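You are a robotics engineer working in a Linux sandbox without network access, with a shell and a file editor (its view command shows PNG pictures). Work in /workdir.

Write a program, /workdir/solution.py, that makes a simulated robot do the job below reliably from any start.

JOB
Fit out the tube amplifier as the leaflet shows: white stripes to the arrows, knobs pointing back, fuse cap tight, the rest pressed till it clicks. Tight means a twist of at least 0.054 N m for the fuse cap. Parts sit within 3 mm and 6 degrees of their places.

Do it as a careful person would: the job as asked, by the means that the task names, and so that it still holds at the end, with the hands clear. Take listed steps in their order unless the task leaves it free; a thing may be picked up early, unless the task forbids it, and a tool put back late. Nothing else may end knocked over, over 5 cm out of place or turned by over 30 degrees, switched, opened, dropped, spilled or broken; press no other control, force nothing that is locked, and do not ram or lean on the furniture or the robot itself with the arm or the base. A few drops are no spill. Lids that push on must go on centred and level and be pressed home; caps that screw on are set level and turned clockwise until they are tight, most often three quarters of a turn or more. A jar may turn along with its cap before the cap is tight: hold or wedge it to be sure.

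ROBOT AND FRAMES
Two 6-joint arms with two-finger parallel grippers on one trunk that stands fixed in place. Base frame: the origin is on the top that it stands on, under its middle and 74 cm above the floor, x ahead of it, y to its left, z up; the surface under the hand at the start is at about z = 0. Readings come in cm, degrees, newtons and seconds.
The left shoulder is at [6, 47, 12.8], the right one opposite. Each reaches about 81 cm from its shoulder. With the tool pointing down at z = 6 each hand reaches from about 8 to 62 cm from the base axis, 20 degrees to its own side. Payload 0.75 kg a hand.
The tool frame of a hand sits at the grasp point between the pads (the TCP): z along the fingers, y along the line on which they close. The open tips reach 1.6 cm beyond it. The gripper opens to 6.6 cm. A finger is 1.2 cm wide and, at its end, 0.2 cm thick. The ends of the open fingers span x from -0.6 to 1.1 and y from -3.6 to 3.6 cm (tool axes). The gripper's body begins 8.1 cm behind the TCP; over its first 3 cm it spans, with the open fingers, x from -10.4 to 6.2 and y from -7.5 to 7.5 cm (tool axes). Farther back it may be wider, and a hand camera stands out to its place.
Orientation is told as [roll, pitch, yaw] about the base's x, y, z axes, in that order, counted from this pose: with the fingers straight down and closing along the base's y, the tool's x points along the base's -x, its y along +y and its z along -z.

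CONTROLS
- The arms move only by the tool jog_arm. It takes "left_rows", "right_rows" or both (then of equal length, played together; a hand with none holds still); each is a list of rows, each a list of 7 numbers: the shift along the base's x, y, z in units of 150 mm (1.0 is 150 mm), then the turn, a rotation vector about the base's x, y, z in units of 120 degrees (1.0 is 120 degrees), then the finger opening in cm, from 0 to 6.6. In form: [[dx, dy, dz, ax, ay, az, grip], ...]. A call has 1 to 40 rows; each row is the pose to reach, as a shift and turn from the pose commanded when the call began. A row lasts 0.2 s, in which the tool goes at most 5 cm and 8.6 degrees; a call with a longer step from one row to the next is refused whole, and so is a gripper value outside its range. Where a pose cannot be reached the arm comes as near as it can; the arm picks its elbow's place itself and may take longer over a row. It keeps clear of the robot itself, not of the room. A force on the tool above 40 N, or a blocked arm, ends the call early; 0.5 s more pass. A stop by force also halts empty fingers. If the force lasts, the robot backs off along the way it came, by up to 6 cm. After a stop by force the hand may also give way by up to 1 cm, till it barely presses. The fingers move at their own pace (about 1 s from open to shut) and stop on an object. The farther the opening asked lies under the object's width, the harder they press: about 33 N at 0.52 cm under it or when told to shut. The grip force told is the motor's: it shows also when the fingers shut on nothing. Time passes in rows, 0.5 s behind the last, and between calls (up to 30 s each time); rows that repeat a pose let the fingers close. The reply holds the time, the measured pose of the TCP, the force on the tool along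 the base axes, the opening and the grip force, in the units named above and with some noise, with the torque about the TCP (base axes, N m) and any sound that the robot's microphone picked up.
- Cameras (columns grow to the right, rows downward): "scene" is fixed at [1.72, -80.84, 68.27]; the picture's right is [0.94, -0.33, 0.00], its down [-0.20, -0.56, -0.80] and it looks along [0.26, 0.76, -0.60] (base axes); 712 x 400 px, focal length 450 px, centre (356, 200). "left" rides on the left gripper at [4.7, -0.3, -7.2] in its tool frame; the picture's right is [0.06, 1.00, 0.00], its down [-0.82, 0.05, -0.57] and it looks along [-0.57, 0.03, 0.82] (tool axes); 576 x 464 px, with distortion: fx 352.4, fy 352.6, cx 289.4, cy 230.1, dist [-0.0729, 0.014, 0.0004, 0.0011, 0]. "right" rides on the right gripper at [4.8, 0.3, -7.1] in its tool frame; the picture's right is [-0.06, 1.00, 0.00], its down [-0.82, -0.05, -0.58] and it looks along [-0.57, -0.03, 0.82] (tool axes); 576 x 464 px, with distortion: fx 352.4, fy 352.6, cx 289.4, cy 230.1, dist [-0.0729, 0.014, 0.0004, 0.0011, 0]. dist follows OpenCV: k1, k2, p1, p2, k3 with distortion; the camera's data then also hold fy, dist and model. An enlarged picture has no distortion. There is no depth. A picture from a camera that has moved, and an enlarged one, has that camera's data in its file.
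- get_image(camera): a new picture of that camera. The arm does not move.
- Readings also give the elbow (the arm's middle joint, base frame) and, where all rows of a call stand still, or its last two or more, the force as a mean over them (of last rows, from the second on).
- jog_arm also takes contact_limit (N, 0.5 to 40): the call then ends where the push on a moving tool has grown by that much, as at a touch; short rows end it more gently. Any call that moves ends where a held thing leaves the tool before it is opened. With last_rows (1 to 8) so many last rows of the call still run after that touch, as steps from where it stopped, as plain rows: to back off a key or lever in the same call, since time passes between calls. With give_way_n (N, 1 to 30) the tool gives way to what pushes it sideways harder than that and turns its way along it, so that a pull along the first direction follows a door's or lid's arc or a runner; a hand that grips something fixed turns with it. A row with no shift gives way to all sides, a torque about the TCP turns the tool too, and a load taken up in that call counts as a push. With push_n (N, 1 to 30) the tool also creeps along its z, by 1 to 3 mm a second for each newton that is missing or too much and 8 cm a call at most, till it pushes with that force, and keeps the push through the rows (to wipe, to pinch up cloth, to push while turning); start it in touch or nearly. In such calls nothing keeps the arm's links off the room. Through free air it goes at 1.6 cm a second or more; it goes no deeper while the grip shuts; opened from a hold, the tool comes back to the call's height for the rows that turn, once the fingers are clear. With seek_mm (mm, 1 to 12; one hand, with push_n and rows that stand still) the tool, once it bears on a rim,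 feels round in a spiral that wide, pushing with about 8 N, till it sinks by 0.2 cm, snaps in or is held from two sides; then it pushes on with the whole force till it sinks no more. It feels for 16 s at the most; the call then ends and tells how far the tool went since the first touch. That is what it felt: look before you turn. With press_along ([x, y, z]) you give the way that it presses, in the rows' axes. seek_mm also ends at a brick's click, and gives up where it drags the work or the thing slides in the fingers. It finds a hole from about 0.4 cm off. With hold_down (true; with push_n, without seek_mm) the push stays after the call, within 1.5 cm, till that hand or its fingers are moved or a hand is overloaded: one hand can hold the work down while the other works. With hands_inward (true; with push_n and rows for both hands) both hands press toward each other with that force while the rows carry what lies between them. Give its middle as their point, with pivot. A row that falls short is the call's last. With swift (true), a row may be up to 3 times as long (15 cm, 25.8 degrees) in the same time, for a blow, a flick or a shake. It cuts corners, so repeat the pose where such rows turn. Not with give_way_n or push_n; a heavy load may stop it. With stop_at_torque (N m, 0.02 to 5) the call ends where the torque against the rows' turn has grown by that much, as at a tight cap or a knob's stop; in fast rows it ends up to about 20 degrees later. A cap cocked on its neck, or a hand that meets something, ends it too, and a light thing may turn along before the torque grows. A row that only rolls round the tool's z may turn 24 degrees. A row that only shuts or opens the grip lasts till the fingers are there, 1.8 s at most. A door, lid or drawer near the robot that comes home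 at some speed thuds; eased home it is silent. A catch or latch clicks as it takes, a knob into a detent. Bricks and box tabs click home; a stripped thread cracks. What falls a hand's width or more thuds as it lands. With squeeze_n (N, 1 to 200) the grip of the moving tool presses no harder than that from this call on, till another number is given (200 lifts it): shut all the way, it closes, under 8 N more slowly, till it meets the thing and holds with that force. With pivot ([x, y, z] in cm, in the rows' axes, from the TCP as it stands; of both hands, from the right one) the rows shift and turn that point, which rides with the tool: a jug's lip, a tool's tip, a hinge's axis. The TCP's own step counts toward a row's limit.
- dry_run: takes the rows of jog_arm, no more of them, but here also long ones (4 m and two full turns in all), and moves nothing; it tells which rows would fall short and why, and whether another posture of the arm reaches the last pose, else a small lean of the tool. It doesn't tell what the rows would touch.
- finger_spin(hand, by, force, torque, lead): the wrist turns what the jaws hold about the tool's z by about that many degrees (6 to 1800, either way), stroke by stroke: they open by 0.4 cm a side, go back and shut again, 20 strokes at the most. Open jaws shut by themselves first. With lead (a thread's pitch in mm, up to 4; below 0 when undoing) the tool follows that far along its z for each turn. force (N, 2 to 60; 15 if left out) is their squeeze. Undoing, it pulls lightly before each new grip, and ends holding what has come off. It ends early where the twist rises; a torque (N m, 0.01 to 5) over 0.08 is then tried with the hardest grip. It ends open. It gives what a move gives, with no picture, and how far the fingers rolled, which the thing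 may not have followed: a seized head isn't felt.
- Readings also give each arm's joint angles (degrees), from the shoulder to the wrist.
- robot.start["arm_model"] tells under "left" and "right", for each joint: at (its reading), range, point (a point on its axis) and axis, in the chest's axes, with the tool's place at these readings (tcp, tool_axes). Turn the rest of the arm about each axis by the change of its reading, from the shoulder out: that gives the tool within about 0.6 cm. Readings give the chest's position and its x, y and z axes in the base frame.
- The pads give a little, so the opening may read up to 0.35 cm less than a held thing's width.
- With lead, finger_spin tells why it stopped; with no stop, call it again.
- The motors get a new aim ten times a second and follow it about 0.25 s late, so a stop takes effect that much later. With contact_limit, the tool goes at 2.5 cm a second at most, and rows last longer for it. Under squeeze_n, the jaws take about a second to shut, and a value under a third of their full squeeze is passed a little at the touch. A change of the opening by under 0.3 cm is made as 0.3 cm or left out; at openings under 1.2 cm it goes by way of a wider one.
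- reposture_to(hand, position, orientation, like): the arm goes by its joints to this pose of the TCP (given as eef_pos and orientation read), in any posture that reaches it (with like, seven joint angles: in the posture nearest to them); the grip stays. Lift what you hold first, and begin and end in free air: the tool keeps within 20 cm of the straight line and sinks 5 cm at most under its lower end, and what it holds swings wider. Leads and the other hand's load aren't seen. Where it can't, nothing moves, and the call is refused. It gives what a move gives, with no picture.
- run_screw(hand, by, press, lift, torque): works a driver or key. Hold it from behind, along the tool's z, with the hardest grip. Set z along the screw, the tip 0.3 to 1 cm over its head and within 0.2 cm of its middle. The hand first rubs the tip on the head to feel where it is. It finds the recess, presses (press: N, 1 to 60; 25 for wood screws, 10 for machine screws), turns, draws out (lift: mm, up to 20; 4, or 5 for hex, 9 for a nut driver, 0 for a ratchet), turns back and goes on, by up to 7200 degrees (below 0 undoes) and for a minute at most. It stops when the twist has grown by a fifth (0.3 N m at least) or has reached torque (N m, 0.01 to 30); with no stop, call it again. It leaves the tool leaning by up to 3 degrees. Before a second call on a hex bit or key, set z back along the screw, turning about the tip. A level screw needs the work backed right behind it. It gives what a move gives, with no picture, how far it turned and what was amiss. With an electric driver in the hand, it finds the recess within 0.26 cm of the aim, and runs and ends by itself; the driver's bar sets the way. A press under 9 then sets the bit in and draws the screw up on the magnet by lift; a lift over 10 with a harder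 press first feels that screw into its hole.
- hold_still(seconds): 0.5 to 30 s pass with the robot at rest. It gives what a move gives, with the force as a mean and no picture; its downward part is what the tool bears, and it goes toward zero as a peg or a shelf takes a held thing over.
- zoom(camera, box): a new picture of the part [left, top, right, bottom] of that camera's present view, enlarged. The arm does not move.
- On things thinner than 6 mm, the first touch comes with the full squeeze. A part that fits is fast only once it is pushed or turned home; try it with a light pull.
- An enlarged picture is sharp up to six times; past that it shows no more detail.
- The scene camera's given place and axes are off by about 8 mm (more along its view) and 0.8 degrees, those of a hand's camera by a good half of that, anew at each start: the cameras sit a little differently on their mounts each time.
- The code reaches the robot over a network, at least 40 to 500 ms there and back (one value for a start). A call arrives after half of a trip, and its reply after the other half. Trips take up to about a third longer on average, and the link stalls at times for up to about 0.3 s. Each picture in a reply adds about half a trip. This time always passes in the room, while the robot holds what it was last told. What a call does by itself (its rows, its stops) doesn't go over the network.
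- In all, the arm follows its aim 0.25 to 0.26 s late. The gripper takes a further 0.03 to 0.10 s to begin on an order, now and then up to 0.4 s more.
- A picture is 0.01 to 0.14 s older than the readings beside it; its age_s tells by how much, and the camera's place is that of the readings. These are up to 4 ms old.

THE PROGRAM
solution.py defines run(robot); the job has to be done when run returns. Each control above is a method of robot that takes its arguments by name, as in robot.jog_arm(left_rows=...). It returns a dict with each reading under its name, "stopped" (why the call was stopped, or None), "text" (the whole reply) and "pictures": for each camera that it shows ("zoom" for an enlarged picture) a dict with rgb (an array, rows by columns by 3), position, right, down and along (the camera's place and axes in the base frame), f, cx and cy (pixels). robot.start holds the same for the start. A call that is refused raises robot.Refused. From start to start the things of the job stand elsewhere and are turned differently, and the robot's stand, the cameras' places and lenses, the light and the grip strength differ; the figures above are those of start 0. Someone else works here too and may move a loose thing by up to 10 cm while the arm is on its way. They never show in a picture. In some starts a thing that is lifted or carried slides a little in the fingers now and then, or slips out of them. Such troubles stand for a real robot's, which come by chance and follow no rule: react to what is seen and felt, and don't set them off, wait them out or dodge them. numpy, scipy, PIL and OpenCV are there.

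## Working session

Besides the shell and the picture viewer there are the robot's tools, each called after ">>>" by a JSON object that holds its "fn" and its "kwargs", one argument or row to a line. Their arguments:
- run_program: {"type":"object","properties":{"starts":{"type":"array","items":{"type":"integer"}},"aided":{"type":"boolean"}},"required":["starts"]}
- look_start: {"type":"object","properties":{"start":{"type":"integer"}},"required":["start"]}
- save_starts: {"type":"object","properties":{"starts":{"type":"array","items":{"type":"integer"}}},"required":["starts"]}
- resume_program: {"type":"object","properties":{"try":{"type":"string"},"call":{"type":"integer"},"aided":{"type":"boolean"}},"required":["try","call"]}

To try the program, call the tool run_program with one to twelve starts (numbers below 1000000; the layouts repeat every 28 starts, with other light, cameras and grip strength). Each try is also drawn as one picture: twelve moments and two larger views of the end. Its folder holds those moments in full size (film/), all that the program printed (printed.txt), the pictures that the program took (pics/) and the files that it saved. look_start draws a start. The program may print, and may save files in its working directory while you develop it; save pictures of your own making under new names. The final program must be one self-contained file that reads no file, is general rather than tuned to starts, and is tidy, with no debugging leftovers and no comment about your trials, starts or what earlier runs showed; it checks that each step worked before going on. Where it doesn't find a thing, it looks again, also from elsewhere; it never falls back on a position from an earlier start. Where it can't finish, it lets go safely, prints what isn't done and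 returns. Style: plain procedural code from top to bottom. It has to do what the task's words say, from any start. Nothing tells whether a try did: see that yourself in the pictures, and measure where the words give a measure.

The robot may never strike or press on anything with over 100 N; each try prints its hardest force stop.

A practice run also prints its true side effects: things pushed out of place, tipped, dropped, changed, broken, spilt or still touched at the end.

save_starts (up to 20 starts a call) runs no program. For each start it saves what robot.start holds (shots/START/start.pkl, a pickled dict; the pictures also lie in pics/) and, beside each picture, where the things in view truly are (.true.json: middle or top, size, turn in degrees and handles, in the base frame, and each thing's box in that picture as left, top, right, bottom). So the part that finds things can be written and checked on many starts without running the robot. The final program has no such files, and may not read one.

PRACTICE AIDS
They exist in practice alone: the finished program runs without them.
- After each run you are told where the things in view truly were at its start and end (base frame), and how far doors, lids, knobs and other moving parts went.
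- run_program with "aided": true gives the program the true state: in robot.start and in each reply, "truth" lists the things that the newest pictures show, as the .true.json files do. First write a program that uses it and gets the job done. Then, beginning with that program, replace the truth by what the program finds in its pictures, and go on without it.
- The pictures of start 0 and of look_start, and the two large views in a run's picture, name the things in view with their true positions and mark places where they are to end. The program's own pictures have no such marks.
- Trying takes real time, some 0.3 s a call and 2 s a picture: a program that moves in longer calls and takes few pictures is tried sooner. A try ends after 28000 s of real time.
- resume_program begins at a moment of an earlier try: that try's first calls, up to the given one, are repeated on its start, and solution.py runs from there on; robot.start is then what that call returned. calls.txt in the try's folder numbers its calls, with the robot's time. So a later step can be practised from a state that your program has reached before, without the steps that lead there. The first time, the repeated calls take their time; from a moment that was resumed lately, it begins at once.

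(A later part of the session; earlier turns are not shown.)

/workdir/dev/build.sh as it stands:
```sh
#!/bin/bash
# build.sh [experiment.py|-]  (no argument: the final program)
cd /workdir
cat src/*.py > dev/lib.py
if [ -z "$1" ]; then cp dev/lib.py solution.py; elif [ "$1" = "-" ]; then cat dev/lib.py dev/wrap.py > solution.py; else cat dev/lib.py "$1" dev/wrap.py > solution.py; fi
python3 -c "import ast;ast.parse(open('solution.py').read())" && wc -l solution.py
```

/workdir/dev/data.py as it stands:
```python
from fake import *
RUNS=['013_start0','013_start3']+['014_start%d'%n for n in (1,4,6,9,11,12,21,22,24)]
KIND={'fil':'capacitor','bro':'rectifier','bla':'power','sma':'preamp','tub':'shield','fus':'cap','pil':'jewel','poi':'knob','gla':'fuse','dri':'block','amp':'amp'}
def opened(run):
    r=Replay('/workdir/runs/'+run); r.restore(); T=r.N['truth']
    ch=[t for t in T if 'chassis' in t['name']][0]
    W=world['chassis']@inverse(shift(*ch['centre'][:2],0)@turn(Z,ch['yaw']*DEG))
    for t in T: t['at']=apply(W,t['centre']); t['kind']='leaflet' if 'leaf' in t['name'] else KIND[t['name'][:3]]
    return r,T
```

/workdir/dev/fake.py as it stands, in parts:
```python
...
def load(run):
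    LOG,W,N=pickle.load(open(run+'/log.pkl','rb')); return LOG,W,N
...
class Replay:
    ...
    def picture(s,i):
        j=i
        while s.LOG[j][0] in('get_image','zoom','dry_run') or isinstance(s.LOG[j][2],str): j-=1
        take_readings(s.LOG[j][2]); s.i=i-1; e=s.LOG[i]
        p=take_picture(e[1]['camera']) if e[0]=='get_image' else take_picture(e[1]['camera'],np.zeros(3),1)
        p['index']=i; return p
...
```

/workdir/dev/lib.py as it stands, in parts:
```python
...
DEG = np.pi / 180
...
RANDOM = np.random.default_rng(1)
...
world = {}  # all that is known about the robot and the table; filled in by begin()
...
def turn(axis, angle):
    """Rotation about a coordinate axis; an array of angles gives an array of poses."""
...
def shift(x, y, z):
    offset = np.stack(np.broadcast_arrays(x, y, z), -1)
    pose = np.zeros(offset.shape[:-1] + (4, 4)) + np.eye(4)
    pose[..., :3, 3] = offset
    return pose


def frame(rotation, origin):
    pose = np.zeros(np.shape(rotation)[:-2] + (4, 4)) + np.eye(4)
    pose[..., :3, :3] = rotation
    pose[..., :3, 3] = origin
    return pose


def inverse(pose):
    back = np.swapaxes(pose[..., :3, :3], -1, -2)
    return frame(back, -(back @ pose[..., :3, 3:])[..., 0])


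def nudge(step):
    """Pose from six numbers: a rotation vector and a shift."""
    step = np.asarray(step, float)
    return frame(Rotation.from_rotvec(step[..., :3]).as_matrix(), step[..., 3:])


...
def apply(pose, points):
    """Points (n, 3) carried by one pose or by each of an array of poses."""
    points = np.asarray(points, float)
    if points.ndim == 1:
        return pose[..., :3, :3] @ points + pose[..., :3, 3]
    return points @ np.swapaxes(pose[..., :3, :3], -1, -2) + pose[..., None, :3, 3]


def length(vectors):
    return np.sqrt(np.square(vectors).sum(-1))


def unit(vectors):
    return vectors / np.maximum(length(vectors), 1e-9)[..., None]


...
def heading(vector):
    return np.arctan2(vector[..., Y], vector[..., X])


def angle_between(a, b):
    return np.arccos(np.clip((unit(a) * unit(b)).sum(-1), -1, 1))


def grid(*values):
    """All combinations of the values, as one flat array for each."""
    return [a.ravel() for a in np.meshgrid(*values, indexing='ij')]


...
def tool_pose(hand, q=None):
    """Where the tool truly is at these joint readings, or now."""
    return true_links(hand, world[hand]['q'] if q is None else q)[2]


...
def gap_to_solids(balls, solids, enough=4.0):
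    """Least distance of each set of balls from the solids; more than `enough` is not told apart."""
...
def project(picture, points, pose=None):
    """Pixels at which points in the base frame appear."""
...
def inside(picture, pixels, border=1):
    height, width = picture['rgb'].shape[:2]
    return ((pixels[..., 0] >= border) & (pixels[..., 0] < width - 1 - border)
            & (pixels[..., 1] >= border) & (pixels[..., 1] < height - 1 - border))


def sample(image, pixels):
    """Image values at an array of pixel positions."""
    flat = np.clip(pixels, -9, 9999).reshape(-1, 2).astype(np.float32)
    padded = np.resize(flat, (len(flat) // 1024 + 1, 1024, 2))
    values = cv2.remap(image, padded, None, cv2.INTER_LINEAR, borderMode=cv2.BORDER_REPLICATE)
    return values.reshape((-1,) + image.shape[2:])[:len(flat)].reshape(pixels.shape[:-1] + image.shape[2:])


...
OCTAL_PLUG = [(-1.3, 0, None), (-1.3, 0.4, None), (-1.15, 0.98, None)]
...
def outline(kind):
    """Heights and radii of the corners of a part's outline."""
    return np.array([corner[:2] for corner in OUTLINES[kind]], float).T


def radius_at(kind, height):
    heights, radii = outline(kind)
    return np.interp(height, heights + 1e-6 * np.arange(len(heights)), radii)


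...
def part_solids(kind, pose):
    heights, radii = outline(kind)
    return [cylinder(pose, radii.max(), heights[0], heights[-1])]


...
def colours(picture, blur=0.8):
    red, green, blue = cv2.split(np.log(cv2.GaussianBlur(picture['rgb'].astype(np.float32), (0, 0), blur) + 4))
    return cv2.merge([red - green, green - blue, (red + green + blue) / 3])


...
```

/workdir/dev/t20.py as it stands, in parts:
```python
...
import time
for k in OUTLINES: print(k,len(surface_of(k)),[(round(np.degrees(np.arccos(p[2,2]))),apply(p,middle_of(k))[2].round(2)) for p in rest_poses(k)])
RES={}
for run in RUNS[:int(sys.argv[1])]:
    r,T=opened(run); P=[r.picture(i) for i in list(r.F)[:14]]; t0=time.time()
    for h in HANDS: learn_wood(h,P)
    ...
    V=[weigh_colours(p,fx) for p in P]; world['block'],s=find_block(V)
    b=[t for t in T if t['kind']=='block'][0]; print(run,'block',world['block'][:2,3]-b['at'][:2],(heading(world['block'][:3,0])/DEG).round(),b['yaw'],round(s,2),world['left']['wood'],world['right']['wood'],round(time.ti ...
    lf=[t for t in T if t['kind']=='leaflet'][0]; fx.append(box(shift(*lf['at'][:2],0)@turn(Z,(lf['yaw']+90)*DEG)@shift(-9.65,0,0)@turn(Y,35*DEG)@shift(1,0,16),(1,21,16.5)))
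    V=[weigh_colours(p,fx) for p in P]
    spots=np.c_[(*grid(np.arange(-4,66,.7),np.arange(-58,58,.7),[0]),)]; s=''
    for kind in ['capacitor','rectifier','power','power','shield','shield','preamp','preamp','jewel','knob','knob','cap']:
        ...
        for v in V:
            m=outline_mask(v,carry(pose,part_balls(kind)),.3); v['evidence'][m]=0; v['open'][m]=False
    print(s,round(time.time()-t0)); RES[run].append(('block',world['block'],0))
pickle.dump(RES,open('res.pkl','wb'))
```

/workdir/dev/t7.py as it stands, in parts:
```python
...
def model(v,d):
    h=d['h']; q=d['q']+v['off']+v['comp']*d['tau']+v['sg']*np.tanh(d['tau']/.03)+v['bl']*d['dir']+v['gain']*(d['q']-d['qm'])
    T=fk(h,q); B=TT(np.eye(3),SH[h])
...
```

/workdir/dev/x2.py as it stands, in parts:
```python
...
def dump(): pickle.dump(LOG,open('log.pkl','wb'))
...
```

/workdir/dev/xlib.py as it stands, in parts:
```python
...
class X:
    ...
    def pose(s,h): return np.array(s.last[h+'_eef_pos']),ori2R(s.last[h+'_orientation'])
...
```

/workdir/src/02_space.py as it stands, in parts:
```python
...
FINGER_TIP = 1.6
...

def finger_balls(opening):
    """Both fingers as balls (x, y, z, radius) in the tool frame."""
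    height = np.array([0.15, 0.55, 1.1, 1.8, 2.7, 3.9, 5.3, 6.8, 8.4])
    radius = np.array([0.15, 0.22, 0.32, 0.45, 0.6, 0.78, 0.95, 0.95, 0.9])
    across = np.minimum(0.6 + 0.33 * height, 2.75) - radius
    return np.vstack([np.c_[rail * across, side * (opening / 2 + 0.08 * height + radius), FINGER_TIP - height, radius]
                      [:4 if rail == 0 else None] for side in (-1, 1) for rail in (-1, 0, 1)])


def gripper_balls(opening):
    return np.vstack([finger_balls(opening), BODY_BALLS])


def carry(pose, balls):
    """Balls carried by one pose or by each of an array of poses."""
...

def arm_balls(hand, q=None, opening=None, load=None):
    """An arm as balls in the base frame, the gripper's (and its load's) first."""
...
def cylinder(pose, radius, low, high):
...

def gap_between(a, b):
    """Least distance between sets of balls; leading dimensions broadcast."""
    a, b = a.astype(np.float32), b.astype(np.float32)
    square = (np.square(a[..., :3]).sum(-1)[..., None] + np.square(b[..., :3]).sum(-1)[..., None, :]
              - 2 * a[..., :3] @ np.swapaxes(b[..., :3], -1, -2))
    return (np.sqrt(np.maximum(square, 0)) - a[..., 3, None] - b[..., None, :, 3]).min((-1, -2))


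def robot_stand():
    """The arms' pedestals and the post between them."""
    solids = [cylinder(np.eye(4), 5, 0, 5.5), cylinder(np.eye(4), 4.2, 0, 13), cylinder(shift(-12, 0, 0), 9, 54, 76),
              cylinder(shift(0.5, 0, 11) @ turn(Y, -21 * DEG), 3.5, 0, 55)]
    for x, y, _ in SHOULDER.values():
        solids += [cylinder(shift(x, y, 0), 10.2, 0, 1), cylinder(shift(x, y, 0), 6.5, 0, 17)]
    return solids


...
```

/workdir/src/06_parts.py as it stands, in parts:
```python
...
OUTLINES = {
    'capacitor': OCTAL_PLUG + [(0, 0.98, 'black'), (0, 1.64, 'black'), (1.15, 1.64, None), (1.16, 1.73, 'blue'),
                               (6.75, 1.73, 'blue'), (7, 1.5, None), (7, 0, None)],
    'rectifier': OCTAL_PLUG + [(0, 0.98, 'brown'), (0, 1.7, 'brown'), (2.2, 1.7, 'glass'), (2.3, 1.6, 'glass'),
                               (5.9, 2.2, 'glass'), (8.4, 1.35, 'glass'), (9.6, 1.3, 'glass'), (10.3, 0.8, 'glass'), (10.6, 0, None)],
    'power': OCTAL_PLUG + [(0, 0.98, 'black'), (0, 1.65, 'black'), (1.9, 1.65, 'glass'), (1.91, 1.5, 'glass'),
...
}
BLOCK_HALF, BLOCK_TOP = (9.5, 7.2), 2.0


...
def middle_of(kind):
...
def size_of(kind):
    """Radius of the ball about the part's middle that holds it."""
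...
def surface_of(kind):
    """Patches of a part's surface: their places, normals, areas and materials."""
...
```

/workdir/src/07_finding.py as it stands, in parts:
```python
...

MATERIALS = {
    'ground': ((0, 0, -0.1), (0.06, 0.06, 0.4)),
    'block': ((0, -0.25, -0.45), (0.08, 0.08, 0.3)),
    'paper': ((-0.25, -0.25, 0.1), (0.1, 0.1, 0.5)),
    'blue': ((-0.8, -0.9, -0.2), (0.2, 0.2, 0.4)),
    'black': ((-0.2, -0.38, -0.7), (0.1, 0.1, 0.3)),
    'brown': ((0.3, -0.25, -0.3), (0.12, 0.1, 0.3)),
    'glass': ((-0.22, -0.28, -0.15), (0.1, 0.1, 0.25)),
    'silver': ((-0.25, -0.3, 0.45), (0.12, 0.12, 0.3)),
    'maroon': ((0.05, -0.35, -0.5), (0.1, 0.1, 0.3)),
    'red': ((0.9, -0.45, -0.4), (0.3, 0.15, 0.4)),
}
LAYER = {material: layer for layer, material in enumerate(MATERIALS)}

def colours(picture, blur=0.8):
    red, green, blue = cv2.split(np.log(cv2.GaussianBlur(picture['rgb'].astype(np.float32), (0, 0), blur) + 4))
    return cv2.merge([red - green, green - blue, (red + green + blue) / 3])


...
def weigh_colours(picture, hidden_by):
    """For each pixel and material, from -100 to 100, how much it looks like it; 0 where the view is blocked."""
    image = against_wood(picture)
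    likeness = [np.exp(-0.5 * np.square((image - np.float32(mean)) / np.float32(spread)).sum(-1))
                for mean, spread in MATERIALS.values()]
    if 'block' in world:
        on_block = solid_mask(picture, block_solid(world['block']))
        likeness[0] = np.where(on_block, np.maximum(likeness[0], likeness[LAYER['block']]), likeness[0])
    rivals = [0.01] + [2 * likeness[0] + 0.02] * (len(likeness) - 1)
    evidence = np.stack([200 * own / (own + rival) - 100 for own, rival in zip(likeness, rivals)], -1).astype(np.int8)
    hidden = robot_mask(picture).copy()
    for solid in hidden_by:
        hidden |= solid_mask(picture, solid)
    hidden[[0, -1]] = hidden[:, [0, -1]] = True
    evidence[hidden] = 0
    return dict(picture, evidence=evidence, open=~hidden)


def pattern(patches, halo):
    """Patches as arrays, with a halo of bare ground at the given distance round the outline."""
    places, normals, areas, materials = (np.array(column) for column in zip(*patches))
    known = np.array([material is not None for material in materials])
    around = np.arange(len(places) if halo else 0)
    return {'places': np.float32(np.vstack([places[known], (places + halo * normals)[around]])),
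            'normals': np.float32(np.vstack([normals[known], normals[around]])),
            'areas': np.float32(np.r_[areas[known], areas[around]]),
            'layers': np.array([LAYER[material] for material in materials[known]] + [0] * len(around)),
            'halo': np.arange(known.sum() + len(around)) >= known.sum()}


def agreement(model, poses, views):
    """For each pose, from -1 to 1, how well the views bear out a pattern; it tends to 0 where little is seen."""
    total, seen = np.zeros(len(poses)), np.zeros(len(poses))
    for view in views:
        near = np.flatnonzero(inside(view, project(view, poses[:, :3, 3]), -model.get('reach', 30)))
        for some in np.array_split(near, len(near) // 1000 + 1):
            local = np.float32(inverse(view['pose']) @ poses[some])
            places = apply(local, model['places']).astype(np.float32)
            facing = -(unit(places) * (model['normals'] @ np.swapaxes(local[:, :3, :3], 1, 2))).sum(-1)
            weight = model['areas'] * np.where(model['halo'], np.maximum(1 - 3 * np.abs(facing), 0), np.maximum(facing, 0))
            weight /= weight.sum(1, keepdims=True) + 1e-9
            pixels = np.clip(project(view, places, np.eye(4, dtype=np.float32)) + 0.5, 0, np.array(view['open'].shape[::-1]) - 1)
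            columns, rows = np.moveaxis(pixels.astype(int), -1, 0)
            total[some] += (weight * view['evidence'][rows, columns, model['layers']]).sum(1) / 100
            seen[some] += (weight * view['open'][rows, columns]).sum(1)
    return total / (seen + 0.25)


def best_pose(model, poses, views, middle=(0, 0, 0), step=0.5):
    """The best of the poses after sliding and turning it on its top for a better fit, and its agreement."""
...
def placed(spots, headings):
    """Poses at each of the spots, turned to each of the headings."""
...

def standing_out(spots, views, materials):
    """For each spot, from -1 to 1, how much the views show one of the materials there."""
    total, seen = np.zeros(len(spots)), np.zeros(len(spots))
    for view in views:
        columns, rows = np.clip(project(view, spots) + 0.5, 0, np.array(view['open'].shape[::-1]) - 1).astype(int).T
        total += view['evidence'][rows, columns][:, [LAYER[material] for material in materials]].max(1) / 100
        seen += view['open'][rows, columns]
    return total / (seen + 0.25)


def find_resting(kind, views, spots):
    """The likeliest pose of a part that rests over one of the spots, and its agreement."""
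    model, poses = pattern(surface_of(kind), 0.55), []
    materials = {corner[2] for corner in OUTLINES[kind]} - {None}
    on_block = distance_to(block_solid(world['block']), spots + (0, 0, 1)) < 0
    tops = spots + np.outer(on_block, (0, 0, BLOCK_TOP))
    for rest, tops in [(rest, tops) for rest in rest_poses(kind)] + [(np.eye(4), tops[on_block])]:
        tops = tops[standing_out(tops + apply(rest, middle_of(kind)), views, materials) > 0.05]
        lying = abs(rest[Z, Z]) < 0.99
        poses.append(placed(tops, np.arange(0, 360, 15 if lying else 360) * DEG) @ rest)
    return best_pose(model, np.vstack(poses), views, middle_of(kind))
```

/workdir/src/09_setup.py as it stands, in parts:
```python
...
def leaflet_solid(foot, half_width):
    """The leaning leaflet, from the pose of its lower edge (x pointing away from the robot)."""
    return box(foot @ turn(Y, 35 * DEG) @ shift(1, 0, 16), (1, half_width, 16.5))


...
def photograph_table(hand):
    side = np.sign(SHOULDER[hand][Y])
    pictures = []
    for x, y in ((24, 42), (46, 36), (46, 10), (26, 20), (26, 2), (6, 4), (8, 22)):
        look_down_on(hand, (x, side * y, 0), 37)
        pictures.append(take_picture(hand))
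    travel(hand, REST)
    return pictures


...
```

```bash
cd /workdir && python3 - <<'EOF'
import re
p='src/07_finding.py'; s=open(p).read()
a=s.index("MATERIALS = {"); b=s.index("LAYER =")
s=s[:a]+'''MATERIALS = {
    'ground': ((0, 0, -0.1), (0.045, 0.045, 0.4)),
    'block': ((0, -0.15, -0.43), (0.05, 0.05, 0.22)),
    'paper': ((-0.18, -0.22, -0.1), (0.07, 0.08, 0.5)),
    'blue': ((-0.42, -0.62, -0.28), (0.1, 0.12, 0.3)),
    'black': ((-0.14, -0.22, -0.68), (0.05, 0.06, 0.2)),
    'brown': ((0.19, -0.1, -0.32), (0.07, 0.07, 0.25)),
    'glass': ((-0.16, -0.22, -0.2), (0.055, 0.065, 0.2)),
    'silver': ((-0.2, -0.31, 0.28), (0.08, 0.11, 0.25)),
    'maroon': ((0.04, -0.2, -0.58), (0.06, 0.06, 0.25)),
    'red': ((0.7, -0.3, -0.35), (0.2, 0.1, 0.3)),
}
'''+s[b:]
s=s.replace('''    return cv2.merge([red - green, green - blue, (red + green + blue) / 3])''','''    brightness = (red + green + blue) / 3
    return cv2.merge([red - green, green - blue - 0.13 * brightness, brightness])''')
s=s.replace('''    total, seen = np.zeros(len(poses)), np.zeros(len(poses))
    for view in views:
        near''','''    total, seen = np.zeros((2, len(poses), 2))
    sides = np.float32(np.c_[~model['halo'], model['halo']])
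    for view in views:
        near''')
s=s.replace('''            weight /= weight.sum(1, keepdims=True) + 1e-9
''','''            whole = weight @ sides + 1e-9
''')
s=s.replace('''model['layers']]).sum(1) / 100
            seen[some] += (weight * view['open'][rows, columns]).sum(1)
    return total / (seen + 0.25)''','''model['layers']]) @ sides / whole / 100
            seen[some] += (weight * view['open'][rows, columns]) @ sides / whole
    return np.sort(total / (seen + 0.15), 1) @ [0.7, 0.3]''')
s=s.replace('''    around = np.arange(len(places) if halo else 0)
    return {'places': np.float32(np.vstack([places[known], (places + halo * normals)[around]])),
            'normals': np.float32(np.vstack([normals[known], normals[around]])),
            'areas': np.float32(np.r_[areas[known], areas[around]]),
            'layers': np.array([LAYER[material] for material in materials[known]] + [0] * len(around)),
            'halo': np.arange(known.sum() + len(around)) >= known.sum()}
''','''    around = np.arange(len(places) if halo else 0)
    layers = np.array([LAYER[material] for material in materials[known]] + [LAYER['ground']] * len(around))
    return {'places': np.float32(np.vstack([places[known], (places + halo * normals)[around]])),
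            'normals': np.float32(np.vstack([normals[known], normals[around]])),
            'areas': np.float32(np.r_[areas[known], areas[around]]),
            'layers': layers, 'halo': np.arange(len(layers)) >= known.sum()}
''')
s=s.replace("np.c_[~model['halo'], model['halo']]","np.c_[model['layers'] > 0, model['layers'] == 0]")
s=s.replace('''def standing_out(''','''def find_leaflet(views):
    """The pose of the leaflet's lower edge, and its agreement."""
    up, sheet = (0, 0, 1), turn(Y, LEAFLET_LEAN)
    patches = [(apply(sheet, (0, y, z)), -sheet[:3, X], 1, 'paper') for y, z in zip(*grid(np.linspace(-20, 20, 15), (0.6, 2, 5)))]
    patches += [((x, y, 0), up, 1, 'ground') for x, y in zip(*grid((-0.7, -2), np.linspace(-20, 20, 15)))]
    patches += [((x, y, 0), up, 1, 'ground') for x, y in zip(*grid((0, 0.5), (-26, -24, -22, 22, 24, 26)))]
    spots = np.c_[(*grid(np.arange(34, 68), np.arange(-27, 28, 3), [0]),)]
    return best_pose(dict(pattern(patches, 0), reach=200), placed(spots, np.arange(-15, 16, 3) * DEG), views, step=1.0)


def standing_out(''')
s=s.replace('''    model, poses = pattern(surface_of(kind), 0.55), []
''','''    model, found = pattern(surface_of(kind), 0.55), []
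''')
s=s.replace('''        poses.append(placed(tops, np.arange(0, 360, 15 if lying else 360) * DEG) @ rest)
    return best_pose(model, np.vstack(poses), views, middle_of(kind))''','''        found.append(best_pose(model, placed(tops, np.arange(0, 360, 15 if lying else 360) * DEG) @ rest, views, middle_of(kind)))
    usual = np.array([pose is not None and (pose[Z, Z] > 0.99) == (size_of(kind) < 2.5) for pose, _ in found])
    return found[np.argmax([score for _, score in found] + 0.1 * usual)]''')
open(p,'w').write(s)
p='src/06_parts.py'; s=open(p).read()
s=s.replace("BLOCK_HALF, BLOCK_TOP = (9.5, 7.2), 2.0","BLOCK_HALF, BLOCK_TOP = (9.5, 7.2), 2.0\nLEAFLET_LEAN = 36 * DEG")
open(p,'w').write(s)
p='src/09_setup.py'; s=open(p).read()
s=s.replace("turn(Y, 35 * DEG)","turn(Y, LEAFLET_LEAN)").replace("(6, 4), (8, 22))","(6, 4), (8, 22), (16, 32))")
open(p,'w').write(s)
p='src/02_space.py'; s=open(p).read()
s=s.replace("10.2, 0, 1)","11, 0, 1)").replace("cylinder(np.eye(4), 5, 0, 5.5)","cylinder(np.eye(4), 5.2, 0, 5.5)")
open(p,'w').write(s)
p='dev/t20.py'; s=open(p).read()
s=re.sub(r"    lf=\[t.*\n","    lf=[t for t in T if t['kind']=='leaflet'][0]; L,sc=find_leaflet(V); fx.append(leaflet_solid(L,21)); print('  leaflet',apply(L,(9.65,0,13.3))-lf['at'],round(heading(L[:3,0])/DEG-90-lf['yaw']),round(sc,2))\n",s)
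s=s.replace("np.arange(-58,58,.7)","np.arange(-55,55,.7)").replace("for k in OUTLINES: print","for k in []: print").replace(",world['left']['wood'],world['right']['wood']","")
s=s.replace("    print(s,round","    s+=' | '+' '.join(f'{find_resting(k,V,spots)[1]:.2f}' for k in ('capacitor','rectifier','power','shield','preamp','jewel','knob','cap'))\n    print(s,round")
open(p,'w').write(s)
EOF
dev/build.sh >/dev/null; cd dev && python3 t20.py 11 && python3 t21.py | tail -32
```

```text
013_start0 block [ 0.09 -0.2 ] 0.0 -90.0 0.68 2
  leaflet [0.14 0.41 0.  ] 1 0.9
 cap 0.69/0.2 rec 0.72/0.1 pow 0.77/0.3 pow 0.76/0.2 shi 0.70/0.6 shi 0.69/0.6 pre 0.80/0.2 pre 0.73/0.1 jew 0.81/0.3 kno 0.70/0.4 kno 0.68/0.4 cap 0.66/82.0!! | 0.33 0.61 0.63 0.65 0.72 -1.00 0.68 0.46 23
013_start3 block [ 0.2  -0.26] -1.0 -90.0 0.68 2
  leaflet [-0.14 -0.69  0.  ] 0 0.89
 cap 0.73/0.3 rec 0.78/0.2 pow 0.76/0.1 pow 0.75/0.1 shi 0.73/0.3 shi 0.69/0.3 pre 0.80/0.3 pre 0.74/0.2 jew 0.85/0.2 kno 0.73/0.2 kno 0.68/0.2 cap 0.43/0.2 | 0.34 0.40 0.60 0.60 0.66 -1.00 0.66 0.63 22
014_start1 block [ 0.05 -0.24] 24.0 -67.0 0.7 1
  leaflet [ 0.37 -0.06  0.  ] -1 0.86
 cap 0.80/0.2 rec 0.69/0.2 pow 0.72/0.5 pow 0.62/1.0!! shi 0.70/0.4 shi 0.68/0.4 pre 0.73/0.4 pre 0.72/0.2 jew 0.85/0.2 kno 0.73/0.3 kno 0.73/0.2 cap 0.65/91.0!! | 0.32 0.61 0.59 0.60 0.60 -1.00 0.51 0.52 26
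014_start4 block [ 0.15 -0.16] -0.0 -90.0 0.7 1
  leaflet [0.2  0.63 0.  ] 0 0.9
 cap 0.72/0.2 rec 0.58/0.4 pow 0.74/0.1 pow 0.66/24.2!! shi 0.74/0.3 shi 0.62/0.5 pre 0.71/0.2 pre 0.62/0.3 jew 0.85/0.2 kno 0.70/0.2 kno 0.69/0.2 cap 0.67/78.5!! | 0.11 0.12 0.58 0.62 0.62 -1.00 0.71 0.67 23
014_start6 block [ 0.37 -0.16] 1.0 -90.0 0.58 1
  leaflet [ 0.61 -0.36  0.  ] 0 0.88
 cap 0.51/0.2 rec 0.76/0.2 pow 0.68/0.3 pow 0.67/0.2 shi 0.70/0.3 shi 0.69/0.3 pre 0.77/0.3 pre 0.76/0.3 jew 0.82/0.2 kno 0.67/0.2 kno 0.64/0.2 cap 0.65/77.4!! | 0.23 0.46 0.55 0.67 0.67 -1.00 0.62 0.47 22
014_start9 block [-0.02 -0.38] 1.0 -89.0 0.69 1
  leaflet [ 0.   -0.33  0.  ] -1 0.92
 cap 0.78/0.2 rec 0.72/0.2 pow 0.69/0.3 pow 0.64/0.1 shi 0.74/0.2 shi 0.74/26.8!! pre 0.74/0.3 pre 0.69/0.3 jew 0.80/0.2 kno 0.70/0.1 kno 0.67/0.2 cap 0.66/71.1!! | 0.18 0.49 0.48 0.67 0.58 -1.00 0.13 0.58 30
014_start11 block [-0.32 -0.23] 0.0 -90.0 0.69 1
  leaflet [-0.4  -0.07  0.  ] -1 0.91
 cap 0.78/0.3 rec 0.71/0.4 pow 0.75/0.4 pow 0.74/0.3 shi 0.70/0.1 shi 0.69/0.4 pre 0.66/0.5 pre 0.76/0.3 jew 0.85/0.2 kno 0.70/0.3 kno 0.68/0.1 cap 0.67/85.3!! | 0.04 0.41 0.48 0.60 0.55 -1.00 0.71 0.36 24
014_start12 block [ 0.47 -0.01] 1.0 -88.0 0.67 2
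  leaflet [ 0.15 -1.05  0.  ] 0 0.85
 cap 0.69/0.5 rec 0.64/0.4 pow 0.70/0.1 pow 0.52/20.8!! shi 0.69/0.3 shi 0.65/0.4 pre 0.68/0.3 pre 0.50/36.6!! jew 0.85/0.2 kno 0.71/0.1 kno 0.69/0.1 cap 0.60/56.9!! | 0.28 0.40 0.43 0.66 0.68 -1.00 0.69 0.56 23
014_start21 block [ 0.06 -0.  ] -1.0 -90.0 0.65 1
  leaflet [ 0.51 -0.48  0.  ] 0 0.89
 cap 0.76/0.2 rec 0.72/0.2 pow 0.66/0.2 pow 0.67/0.3 shi 0.76/52.5!! shi 0.68/0.5 pre 0.72/0.2 pre 0.60/0.1 jew 0.75/0.3 kno 0.72/0.3 kno 0.71/0.3 cap 0.48/0.2 | 0.32 0.43 0.48 0.67 0.35 -1.00 0.70 0.48 24
014_start22 block [ 0.32 -0.34] -1.0 -90.0 0.63 1
  leaflet [-0.23 -1.14  0.  ] -1 0.86
 cap 0.78/0.2 rec 0.62/0.3 pow 0.77/0.3 pow 0.77/0.3 shi 0.69/0.3 shi 0.68/0.2 pre 0.78/0.3 pre 0.78/0.2 jew 0.86/0.3 kno 0.71/0.3 kno 0.71/0.2 cap 0.34/0.2 | 0.27 0.33 0.43 0.19 0.31 -1.00 0.24 0.39 22
014_start24 block [0.59 0.32] -7.0 -90.0 0.57 1
  leaflet [0.4  0.78 0.  ] -1 0.87
 cap 0.73/0.2 rec 0.72/0.1 pow 0.78/0.4 pow 0.66/0.8 shi 0.71/0.4 shi 0.64/0.2 pre 0.75/0.3 pre 0.66/0.5 jew 0.80/0.2 kno 0.76/0.3 kno 0.75/0.2 cap 0.48/0.2 | 0.19 0.23 0.30 0.60 0.67 -1.00 0.31 0.48 24
013_start0 [('cap', [-3.0, 42.0, 1.0])]
013_start3 []
014_start1 [('cap', [-3.0, 42.0, 1.0])]
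014_start4 [('power', [65.0, 27.0, 2.0]), ('cap', [-4.0, 42.0, 1.0])]
014_start6 [('cap', [-3.0, 42.0, 1.0])]
014_start9 [('shield', [61.0, -45.0, 1.0]), ('cap', [-3.0, 42.0, 1.0])]
014_start11 [('cap', [-4.0, 42.0, 1.0])]
014_start12 [('power', [34.0, 36.0, 2.0]), ('preamp', [57.0, 11.0, 1.0]), ('cap', [40.0, 17.0, 3.0])]
014_start21 [('shield', [63.0, -0.0, 1.0])]
014_start22 []
014_start24 []
off 013_start0 102 shield [ 1.2 -1.6  1.6] 180 90 0.55
none 014_start6 capacitor
('ground', '') 29975 [-0.05 -0.02 -0.    0.01  0.02] [-0.11 -0.06 -0.02  0.01  0.02] [-0.52 -0.34 -0.15 -0.02  0.06]
('blue', 'capacitor') 1953 [-0.49 -0.46 -0.42 -0.35 -0.28] [-0.7  -0.68 -0.63 -0.54 -0.47] [-0.52 -0.42 -0.27 -0.12 -0.03]
('black', 'capacitor') 490 [-0.18 -0.16 -0.13 -0.08 -0.06] [-0.3  -0.27 -0.21 -0.15 -0.12] [-0.89 -0.81 -0.66 -0.47 -0.32]
('black', 'power') 1104 [-0.17 -0.16 -0.13 -0.09 -0.06] [-0.3  -0.27 -0.21 -0.16 -0.12] [-0.85 -0.75 -0.59 -0.4  -0.27]
('glass', 'power') 2489 [-0.22 -0.2  -0.16 -0.13 -0.1 ] [-0.34 -0.27 -0.22 -0.17 -0.14] [-0.48 -0.38 -0.23 -0.06  0.1 ]
('glass', 'preamp') 2912 [-0.21 -0.19 -0.15 -0.1  -0.07] [-0.3  -0.26 -0.2  -0.15 -0.11] [-0.42 -0.33 -0.2  -0.05  0.09]
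('brown', 'rectifier') 495 [0.09 0.14 0.2  0.25 0.28] [-0.21 -0.17 -0.09 -0.02  0.01] [-0.61 -0.47 -0.3  -0.15 -0.07]
('glass', 'rectifier') 1614 [-0.22 -0.19 -0.15 -0.11 -0.09] [-0.33 -0.27 -0.2  -0.16 -0.13] [-0.44 -0.34 -0.2  -0.04  0.12]
('silver', 'shield') 4572 [-0.27 -0.25 -0.22 -0.13 -0.05] [-0.46 -0.42 -0.32 -0.18 -0.08] [-0.24 -0.09  0.29  0.51  0.61]
('maroon', 'knob') 4951 [-0.12 -0.03  0.04  0.09  0.11] [-0.33 -0.27 -0.19 -0.13 -0.09] [-0.89 -0.78 -0.55 -0.33 -0.07]
('black', 'cap') 1416 [-0.18 -0.16 -0.13 -0.03 -0.  ] [-0.31 -0.27 -0.22 -0.11 -0.04] [-0.95 -0.87 -0.62 -0.42 -0.22]
('red', 'jewel') 853 [0.5  0.64 0.81 0.95 0.99] [-0.28 -0.25 -0.2  -0.14 -0.12] [-0.65 -0.6  -0.51 -0.38 -0.25]
('block', '') 3309 [-0.11 -0.05 -0.01  0.02  0.04] [-0.24 -0.2  -0.14 -0.11 -0.09] [-0.79 -0.56 -0.42 -0.26 -0.1 ]
```

```bash
cd /workdir && python3 - <<'EOF'
p='src/07_finding.py'; s=open(p).read()
s=s.replace("'black': ((-0.14, -0.22, -0.68), (0.05, 0.06, 0.2))","'black': ((-0.12, -0.2, -0.7), (0.065, 0.075, 0.2))")
s=s.replace("'red': ((0.7, -0.3, -0.35), (0.2, 0.1, 0.3))","'red': ((0.75, -0.2, -0.45), (0.2, 0.1, 0.3))")
s=s.replace("'ground': ((0, 0, -0.1), (0.045, 0.045, 0.4))","'ground': ((0, -0.015, -0.1), (0.045, 0.045, 0.3))")
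s=s.replace("total, seen = np.zeros((2, len(poses), 2))","total, seen, best_seen = np.zeros((3, len(poses), 2))")
s=s.replace('''            seen[some] += (weight * view['open'][rows, columns]) @ sides / whole
    return np.sort(total / (seen + 0.15), 1) @ [0.7, 0.3]''','''            share = (weight * view['open'][rows, columns]) @ sides / whole
            seen[some] += share
            best_seen[some] = np.maximum(best_seen[some], share)
    return np.sort(total / (seen + 0.15) * np.minimum(best_seen / model.get('least_seen', (0.9, 0.6)), 1), 1) @ [0.7, 0.3]''')
s=s.replace("reach=200)","reach=200, least_seen=0.3)")
s=s.replace("    on_block = distance_to","    spots = spots[gap_to_solids(np.c_[spots + (0, 0, 0.5), np.zeros(len(spots))], views[0]['solids']) > 0.3]\n    on_block = distance_to")
s=s.replace("open=~hidden)","open=~hidden, solids=list(hidden_by))")
open(p,'w').write(s)
p='dev/t20.py'; s=open(p).read()
s=s.replace("v['open'][m]=False","v['open'][m]=False; v['solids']+=part_solids(kind,pose)")
s=s.replace("r,T=opened(run); P=[r.picture(i) for i in list(r.F)[:14]]","r,T=opened(run); P=[r.picture(i) for i in list(r.F)[:int(sys.argv[2])]]")
open(p,'w').write(s)
EOF
dev/build.sh >/dev/null; cd dev && python3 t20.py 11 14 | grep -v leaflet; python3 -c "
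from data import *
R=pickle.load(open('res.pkl','rb'))
for run,l in R.items(): print(run,[(k,apply(p,middle_of(k)).round().tolist()) for k,p,e in l if e>3])" | grep -v '\[\]$'
```

```text
013_start0 block [ 0.18 -0.02] 0.0 -90.0 0.65 1
013_start0 [('cap', [-3.0, 42.0, 1.0])]
014_start1 [('cap', [-3.0, 42.0, 1.0])]
014_start4 [('power', [65.0, 27.0, 2.0]), ('cap', [-4.0, 42.0, 1.0])]
014_start6 [('cap', [-3.0, 42.0, 1.0])]
014_start9 [('shield', [61.0, -45.0, 1.0]), ('cap', [-3.0, 42.0, 1.0])]
014_start11 [('cap', [-4.0, 42.0, 1.0])]
014_start12 [('power', [34.0, 36.0, 2.0]), ('preamp', [57.0, 11.0, 1.0]), ('cap', [40.0, 17.0, 3.0])]
014_start21 [('shield', [63.0, -0.0, 1.0])]Traceback (most recent call last):
  File "/workdir/dev/t20.py", line 15, in <module>
    pose,sc=find_resting(kind,V,spots); c=apply(pose,middle_of(kind)); e=min(length(c-t['at']) for t in T if t['kind']==kind)
            ~~~~~~~~~~~~^^^^^^^^^^^^^^
  File "/workdir/dev/lib.py", line 1029, in find_resting
    tops = spots + np.outer(on_block, (0, 0, BLOCK_TOP))
           ~~~~~~^~~~~~~~~~~~~~~~~~~~~~~~~~~~~~~~~~~~~~~
ValueError: operands could not be broadcast together with shapes (0,15800,3) (0,3) 
```

```bash
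cd /workdir && python3 - <<'EOF'
p='src/07_finding.py'; s=open(p).read()
s=s.replace("gap_to_solids(np.c_[spots + (0, 0, 0.5), np.zeros(len(spots))], views[0]['solids'])","gap_at(spots + (0, 0, 0.5), views[0]['solids'])")
open(p,'w').write(s)
p='src/02_space.py'; s=open(p).read()
s=s.replace('''def gap_between(a, b):''','''def gap_at(points, solids):
    return gap_to_solids(np.concatenate([points, 0 * points[..., :1]], -1)[..., None, :], solids)


def gap_between(a, b):''')
open(p,'w').write(s)
EOF
dev/build.sh >/dev/null; cd dev && python3 t20.py 11 14 | grep -v leaflet; python3 -c "
from data import *
R=pickle.load(open('res.pkl','rb'))
for run,l in R.items(): print(run,[(k,apply(p,middle_of(k)).round().tolist()) for k,p,e in l if e>3])" | grep -v '\[\]$'
```

```text
013_start0 block [ 0.18 -0.02] 0.0 -90.0 0.65 2
 cap 0.72/0.2 rec 0.72/0.1 pow 0.78/0.3 pow 0.77/0.4 shi 0.70/0.6 shi 0.69/0.6 pre 0.79/0.2 pre 0.72/0.2 jew 0.84/0.3 kno 0.71/0.4 kno 0.68/0.4 cap 0.48/0.4 | 0.16 0.30 0.37 0.41 0.64 -1.00 0.20 0.43 22
013_start3 block [ 0.09 -0.35] -1.0 -90.0 0.67 1
 cap 0.63/0.3 rec 0.77/0.2 pow 0.77/0.1 pow 0.77/0.1 shi 0.73/0.2 shi 0.69/0.3 pre 0.79/0.2 pre 0.72/0.1 jew 0.88/0.2 kno 0.73/0.2 kno 0.69/0.2 cap 0.53/0.4 | 0.17 0.20 0.29 0.31 0.39 -1.00 0.18 0.34 22
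014_start1 block [ 0.13 -0.24] 24.0 -67.0 0.69 1
 cap 0.80/0.2 rec 0.69/0.2 pow 0.72/0.5 pow 0.63/0.4 shi 0.69/0.4 shi 0.67/0.3 pre 0.75/0.2 pre 0.72/0.4 jew 0.89/0.1 kno 0.73/0.2 kno 0.73/0.2 cap 0.63/0.3 | 0.14 0.46 0.50 0.53 0.53 -1.00 0.22 0.45 28
014_start4 block [ 0.26 -0.24] -0.0 -90.0 0.67 1
 cap 0.74/0.2 rec 0.59/0.3 pow 0.75/0.1 pow 0.62/0.2 shi 0.73/0.4 shi 0.61/0.5 pre 0.69/0.2 pre 0.62/16.9!! jew 0.89/0.2 kno 0.70/0.2 kno 0.70/0.2 cap 0.58/0.2 | 0.10 0.37 0.49 0.46 0.62 -1.00 0.37 0.51 21
014_start6 block [ 0.41 -0.15] 1.0 -90.0 0.54 1
 cap 0.55/0.2 rec 0.75/0.2 pow 0.70/0.3 pow 0.68/0.1 shi 0.70/0.3 shi 0.68/0.3 pre 0.76/0.3 pre 0.74/0.4 jew 0.85/0.2 kno 0.69/0.3 kno 0.65/0.3 cap 0.53/0.3 | 0.17 0.17 0.19 0.37 0.31 -1.00 0.17 0.43 21
014_start9 block [0.03 0.01] -1.0 -89.0 0.68 1
 cap 0.79/0.2 rec 0.71/0.2 pow 0.71/0.3 pow 0.66/0.1 shi 0.74/0.2 shi 0.66/0.2 pre 0.73/0.3 pre 0.70/0.2 jew 0.88/0.2 kno 0.71/0.2 kno 0.67/0.2 cap 0.50/0.3 | 0.14 0.31 0.31 0.51 0.46 -1.00 0.13 0.46 37
014_start11 block [-0.34 -0.27] -0.0 -90.0 0.67 2
 cap 0.80/0.3 rec 0.70/0.4 pow 0.78/0.4 pow 0.76/0.3 shi 0.70/0.2 shi 0.69/0.4 pre 0.65/0.5 pre 0.76/0.3 jew 0.86/0.2 kno 0.70/0.3 kno 0.68/0.1 cap 0.50/0.1 | 0.14 0.24 0.19 0.26 0.38 -1.00 0.17 0.44 23
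014_start12 block [ 0.46 -0.  ] 1.0 -88.0 0.67 1
 cap 0.69/0.4 rec 0.64/0.4 pow 0.72/0.1 pow 0.57/0.3 shi 0.69/0.4 shi 0.64/0.3 pre 0.72/0.5 pre 0.66/0.4 jew 0.88/0.1 kno 0.72/0.1 kno 0.70/0.1 cap 0.56/0.2 | 0.17 0.38 0.40 0.62 0.37 -1.00 0.18 0.29 22
014_start21 block [ 0.14 -0.19] -1.0 -90.0 0.64 1
 cap 0.77/0.2 rec 0.72/0.2 pow 0.70/0.2 pow 0.69/0.2 shi 0.68/52.5!! shi 0.67/0.5 pre 0.70/0.2 pre 0.60/0.2 jew 0.89/0.6 kno 0.73/0.3 kno 0.71/0.3 cap 0.56/0.3 | 0.19 0.24 0.27 0.67 0.37 -1.00 0.21 0.21 26
014_start22 block [ 0.42 -0.22] -180.0 -90.0 0.62 2
 cap 0.80/0.2 rec 0.63/0.4 pow 0.78/0.4 pow 0.77/0.3 shi 0.69/0.3 shi 0.68/0.2 pre 0.78/0.3 pre 0.77/0.4 jew 0.89/0.2 kno 0.72/0.3 kno 0.71/0.2 cap 0.52/0.1 | 0.19 0.24 0.28 0.21 0.31 -1.00 0.16 0.38 26
014_start24 block [0.59 0.03] -2.0 -90.0 0.57 2
 cap 0.75/0.2 rec 0.71/0.1 pow 0.77/0.5 pow 0.67/0.8 shi 0.70/0.5 shi 0.64/0.2 pre 0.74/0.3 pre 0.74/0.1 jew 0.82/0.2 kno 0.76/0.3 kno 0.75/0.2 cap 0.62/0.2 | 0.19 0.23 0.31 0.32 0.42 -1.00 0.22 0.27 26
014_start4 [('preamp', [60.0, 27.0, 1.0])]
014_start21 [('shield', [64.0, -0.0, 1.0])]
```

```bash
cd /workdir && cat > src/08_fitting.py <<'EOF'
# ---------------------------------------------------------------- measuring parts by their edges

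EDGE_STEP = 0.02  # cm between the samples across an edge


def contour(kind, eye):
    """Points on the edges that a part shows to an eye, and the edges' directions, all in the part's frame."""
    corners, points, ways = OUTLINES[kind], [], []
    heights, radii = outline(kind)
    normals = unit(np.c_[np.diff(heights), -np.diff(radii)])
    aside, bearing, step = length(eye[:2]), heading(eye), 0.07 * size_of(kind)

    def add(height, radius, angle, rise, widen, around):
        out = np.c_[np.cos(angle), np.sin(angle), 0 * angle]
        points.append(np.reshape(radius, (-1, 1)) * out + np.outer(height, (0, 0, 1)))
        ways.append(widen * out + around * np.cross((0, 0, 1), out) + (0, 0, rise))

    limits = (normals[:, 0] * radii[:-1] + normals[:, 1] * (heights[:-1] - eye[Z])) / aside
    for i in np.flatnonzero(heights[:-1] >= 0):
        (outward, upward), span = normals[i], np.hypot(heights[i + 1] - heights[i], radii[i + 1] - radii[i])
        if abs(limits[i]) < outward and span > 0.3:
            count = int(span / step) + 1
            share, side = grid((np.arange(count) + 0.5) / count, (-1, 1))
            add(heights[i] + share * span * outward, radii[i] - share * span * upward,
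                bearing + side * np.arccos(limits[i] / outward), outward, -upward, 0)
        if i > 0 and (heights[i], radii[i - 1]) != (0, OCTAL_PLUG[-1][1]) or corners[i][2] == corners[i - 1][2]:
            angle = np.linspace(0, 2 * np.pi, int(2 * np.pi * radii[i] / step) + 1)[1:]
            before, after = (normals[i - 1:i + 1, :1] * np.cos(angle) > limits[i - 1:i + 1, None])
            sharp = normals[i - 1] @ normals[i] < 0.5 or corners[i - 1][2] != corners[i][2]
            angle = angle[(before != after) | (before & sharp)]
            add(np.full(len(angle), heights[i]), radii[i], bearing + angle, 0, 0, 1)
    points, ways = np.vstack(points), np.vstack(ways)
    rays = points[:, None] + unit(eye - points)[:, None] * np.arange(0.2, 2 * size_of(kind), 0.2)[:, None]
    buried = (length(rays[..., :2]) < radius_at(kind, rays[..., Z]) - 0.04) & (rays[..., Z] > 0) & (rays[..., Z] < heights[-1] - 0.02)
    return points[~buried.any(1)], ways[~buried.any(1)]


def in_sight(picture, points, solids=()):
    """Which of the points the picture shows, with neither the robot's fingers nor a solid in front of them."""
    eye = picture['pose'][:3, 3]
    sight, far = unit(points - eye), length(points - eye)
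    seen = inside(picture, project(picture, points), 4)
    for hand, (q, width) in picture['stance'].items():
        balls = carry(tool_pose(hand, q), finger_balls(width, dense=True)) if hand == picture['hand'] else np.vstack(
            [carry(tool_pose(hand, q), finger_balls(width, dense=True)), arm_balls(hand, q, width)])
        along = sight @ (balls[:, :3] - eye).T
        aside = np.sqrt(np.maximum(np.square(balls[:, :3] - eye).sum(1) - along ** 2, 0))
        seen &= ~((aside < balls[:, 3] + 0.12) & (along > 0) & (along < far[:, None] + 0.5 * balls[:, 3])).any(1)
    rays = points[:, None] - sight[:, None] * np.arange(0.5, 16, 0.7)[:, None]
    return seen & (gap_at(rays, solids).min(1) > 0.05)


def edge_profiles(kind, pose, picture, reach, solids):
    """Across each edge point: how much it looks like an edge at each offset, and how offsets follow the pose."""
    points, ways = contour(kind, apply(inverse(pose), picture['pose'][:3, 3]))
    points, ways = apply(pose, points), ways @ pose[:3, :3].T
    seen = in_sight(picture, points, solids)
    points, ways = points[seen], ways[seen]
    sight = unit(points - picture['pose'][:3, 3])
    across = unit(np.cross(ways, sight))
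    offsets, sideways = np.arange(-reach, reach + 1) * EDGE_STEP, np.linspace(-0.08, 0.08, 5)
    places = points[:, None, None] + offsets[:, None, None] * across[:, None, None] + sideways[:, None] * np.cross(sight, across)[:, None, None]
    profiles = sample(colours(picture) / np.float32([0.4, 0.5, 1]), project(picture, places)).mean(2)
    slope = length(np.gradient(cv2.GaussianBlur(profiles, (7, 1), 1.2), axis=1)) / EDGE_STEP if len(points) else profiles[..., 0]
    slope = np.maximum(slope - 0.3 * cv2.blur(slope, (15, 1)), 0) if len(points) else slope
    return slope / (slope + 0.6), np.c_[np.cross(points - apply(pose, middle_of(kind)), across), across] / EDGE_STEP


def fit_edges(kind, pose, pictures, freedom, solids=()):
    """The pose that lays a part's edges best on those in the pictures, and how well they lie (0 to 1).

    Each row of `freedom` is one standard deviation of a way in which the pose may be off: a rotation
    vector about the part's middle and a shift, in base axes.
    """
    values, centre = np.zeros(len(freedom)), shift(*apply(pose, middle_of(kind)))

    def moved(values):
        return centre @ nudge(values @ freedom) @ inverse(centre) @ pose

    for spreads, reach in (((1, 0.6, 0.35, 0.2), 50), ((0.25, 0.15, 0.09, 0.05, 0.03), 20)):
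        found = [edge_profiles(kind, moved(values), picture, reach, solids) for picture in pictures]
        strength, follow_pose = np.vstack([f[0] for f in found]), np.vstack([f[1] for f in found]) @ freedom.T
        if len(strength) < 12:
            return pose, 0.0
        best, lines = np.zeros((1, len(values))), np.arange(len(strength))
        for spread in spreads:
            steps = best[np.arange(1500) % len(best)] + RANDOM.normal(0, spread, (1500, len(values))) * RANDOM.uniform(0, 1, (1500, 1)) ** 0.5
            smooth = cv2.GaussianBlur(strength, (31, 1), 0.5 + 2.5 * spread)
            scores = smooth[lines, np.clip(steps @ follow_pose.T + reach + 0.5, 0, 2 * reach).astype(int)].mean(1)
            best = steps[np.argsort(0.003 * np.square(values + steps).sum(1) - scores)[:20]]
        values = values + best[:5].mean(0)
    return moved(values), scores.max()


def free_on_top(doubt):
    """How the pose of a part that rests on a top may be off."""
    return np.diag([1 * DEG, 1 * DEG, doubt * 12 * DEG, doubt, doubt, 0.04])


EOF
python3 - <<'EOF'
p='/workdir/src/02_space.py'; s=open(p).read()
a=s.index("def finger_balls"); b=s.index("def gripper_balls")
s=s[:a]+'''def finger_balls(opening, dense=False):
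    """Both fingers as balls (x, y, z, radius) in the tool frame."""
    height = np.array([0.15, 0.55, 1.1, 1.8, 2.7, 3.9, 5.3, 6.8, 8.4])
    radius = np.array([0.15, 0.22, 0.32, 0.45, 0.6, 0.78, 0.95, 0.95, 0.9])
    if dense:
        height, radius = (np.interp(np.arange(0, 8.1, 0.25), np.arange(9), values) for values in (height, radius))
    across = np.minimum(0.5 + 0.33 * height, 2.75) - radius
    rails = np.linspace(-1, 1, 5 if dense else 3)
    return np.vstack([np.c_[rail * across, side * (opening / 2 + 0.08 * height + radius), FINGER_TIP - height, radius]
                      [:4 if rail == 0 and not dense else None] for side in (-1, 1) for rail in rails])


'''+s[b:]
open(p,'w').write(s)
EOF
dev/build.sh >/dev/null; cat > dev/viz.py <<'EOF'
from data import *
def overlay(p,kind,pose,gain=1.3,crop=None,solids=()):
    im=np.clip(p['rgb']*gain,0,255).astype(np.uint8).copy()
    pts,_=contour(kind,apply(inverse(pose),p['pose'][:3,3])); pts=apply(pose,pts); ok=in_sight(p,pts,solids); px=project(p,pts)
    c=project(p,apply(pose,middle_of(kind))); h=p['f']*(size_of(kind)+.5)/length(apply(pose,middle_of(kind))-p['pose'][:3,3]); N=crop or 430; k=N/2/h
    im=cv2.warpAffine(im,np.array([[k,0,N/2-k*c[0]],[0,k,N/2-k*c[1]]]),(N,N),flags=cv2.INTER_CUBIC); px=(px-c)*k+N/2
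    for a,o in zip(px,ok): cv2.circle(im,tuple((a*8).round().astype(int)),8,(0,255,0) if o else (255,0,255),-1,cv2.LINE_AA,3)
    return im
def sheet(ims,cols,f='/workdir/view/a.png'):
    ims=list(ims)+[ims[0]*0]*(-len(ims)%cols)
    cv2.imwrite(f,np.vstack([np.hstack(ims[i:i+cols]) for i in range(0,len(ims),cols)])[:,:,::-1])
EOF
cat > dev/t24.py <<'EOF'
from viz import *
import collections
FIT=pickle.load(open('fit.pkl','rb')); ims=collections.defaultdict(list); F2={}; E=collections.defaultdict(list)
for run in RUNS[2:]:
    r,T=opened(run)
    for (rn,i),(kind,pose,idx,t,sc) in FIT.items():
        if rn!=run: continue
        P=[r.picture(j) for j in idx]; p2,s=fit_edges(kind,pose,P,free_on_top(.2)); F2[run,i]=(kind,p2,idx,t,s)
        p1,s1=fit_edges(kind,pose,P[:1],free_on_top(.2))
        E[kind].append(np.r_[s,length(apply(p2,middle_of(kind))-apply(pose,middle_of(kind))),length(apply(p2,middle_of(kind))-apply(p1,middle_of(kind))),angle_between(p1[:3,2],p2[:3,2])/DEG,apply(p2,middle_of(kind))[2]])
        if run==sys.argv[1]: ims[kind]=[overlay(p,kind,p2) for p in P]
for k,v in E.items(): print(k,np.median(v,0),np.min(v,0),np.max(v,0))
sheet([i for k in OUTLINES for i in ims[k]],4); pickle.dump(F2,open('fit2.pkl','wb'))
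EOF
cd dev && time python3 t24.py 014_start22
```

```text
Traceback (most recent call last):
  File "/workdir/dev/t24.py", line 8, in <module>
    P=[r.picture(j) for j in idx]; p2,s=fit_edges(kind,pose,P,free_on_top(.2)); F2[run,i]=(kind,p2,idx,t,s)
                                        ~~~~~~~~~^^^^^^^^^^^^^^^^^^^^^^^^^^^^^
  File "/workdir/dev/lib.py", line 1125, in fit_edges
    found = [edge_profiles(kind, moved(values), picture, reach, solids) for picture in pictures]
             ~~~~~~~~~~~~~^^^^^^^^^^^^^^^^^^^^^^^^^^^^^^^^^^^^^^^^^^^^^
  File "/workdir/dev/lib.py", line 1099, in edge_profiles
    points, ways = contour(kind, apply(inverse(pose), picture['pose'][:3, 3]))
                   ~~~~~~~^^^^^^^^^^^^^^^^^^^^^^^^^^^^^^^^^^^^^^^^^^^^^^^^^^^^
  File "/workdir/dev/lib.py", line 1072, in contour
    before, after = (normals[i - 1:i + 1, :1] * np.cos(angle) > limits[i - 1:i + 1, None])
    ^^^^^^^^^^^^^
ValueError: not enough values to unpack (expected 2, got 0)

real	0m0.942s
user	0m1.518s
sys	0m0.132s
```

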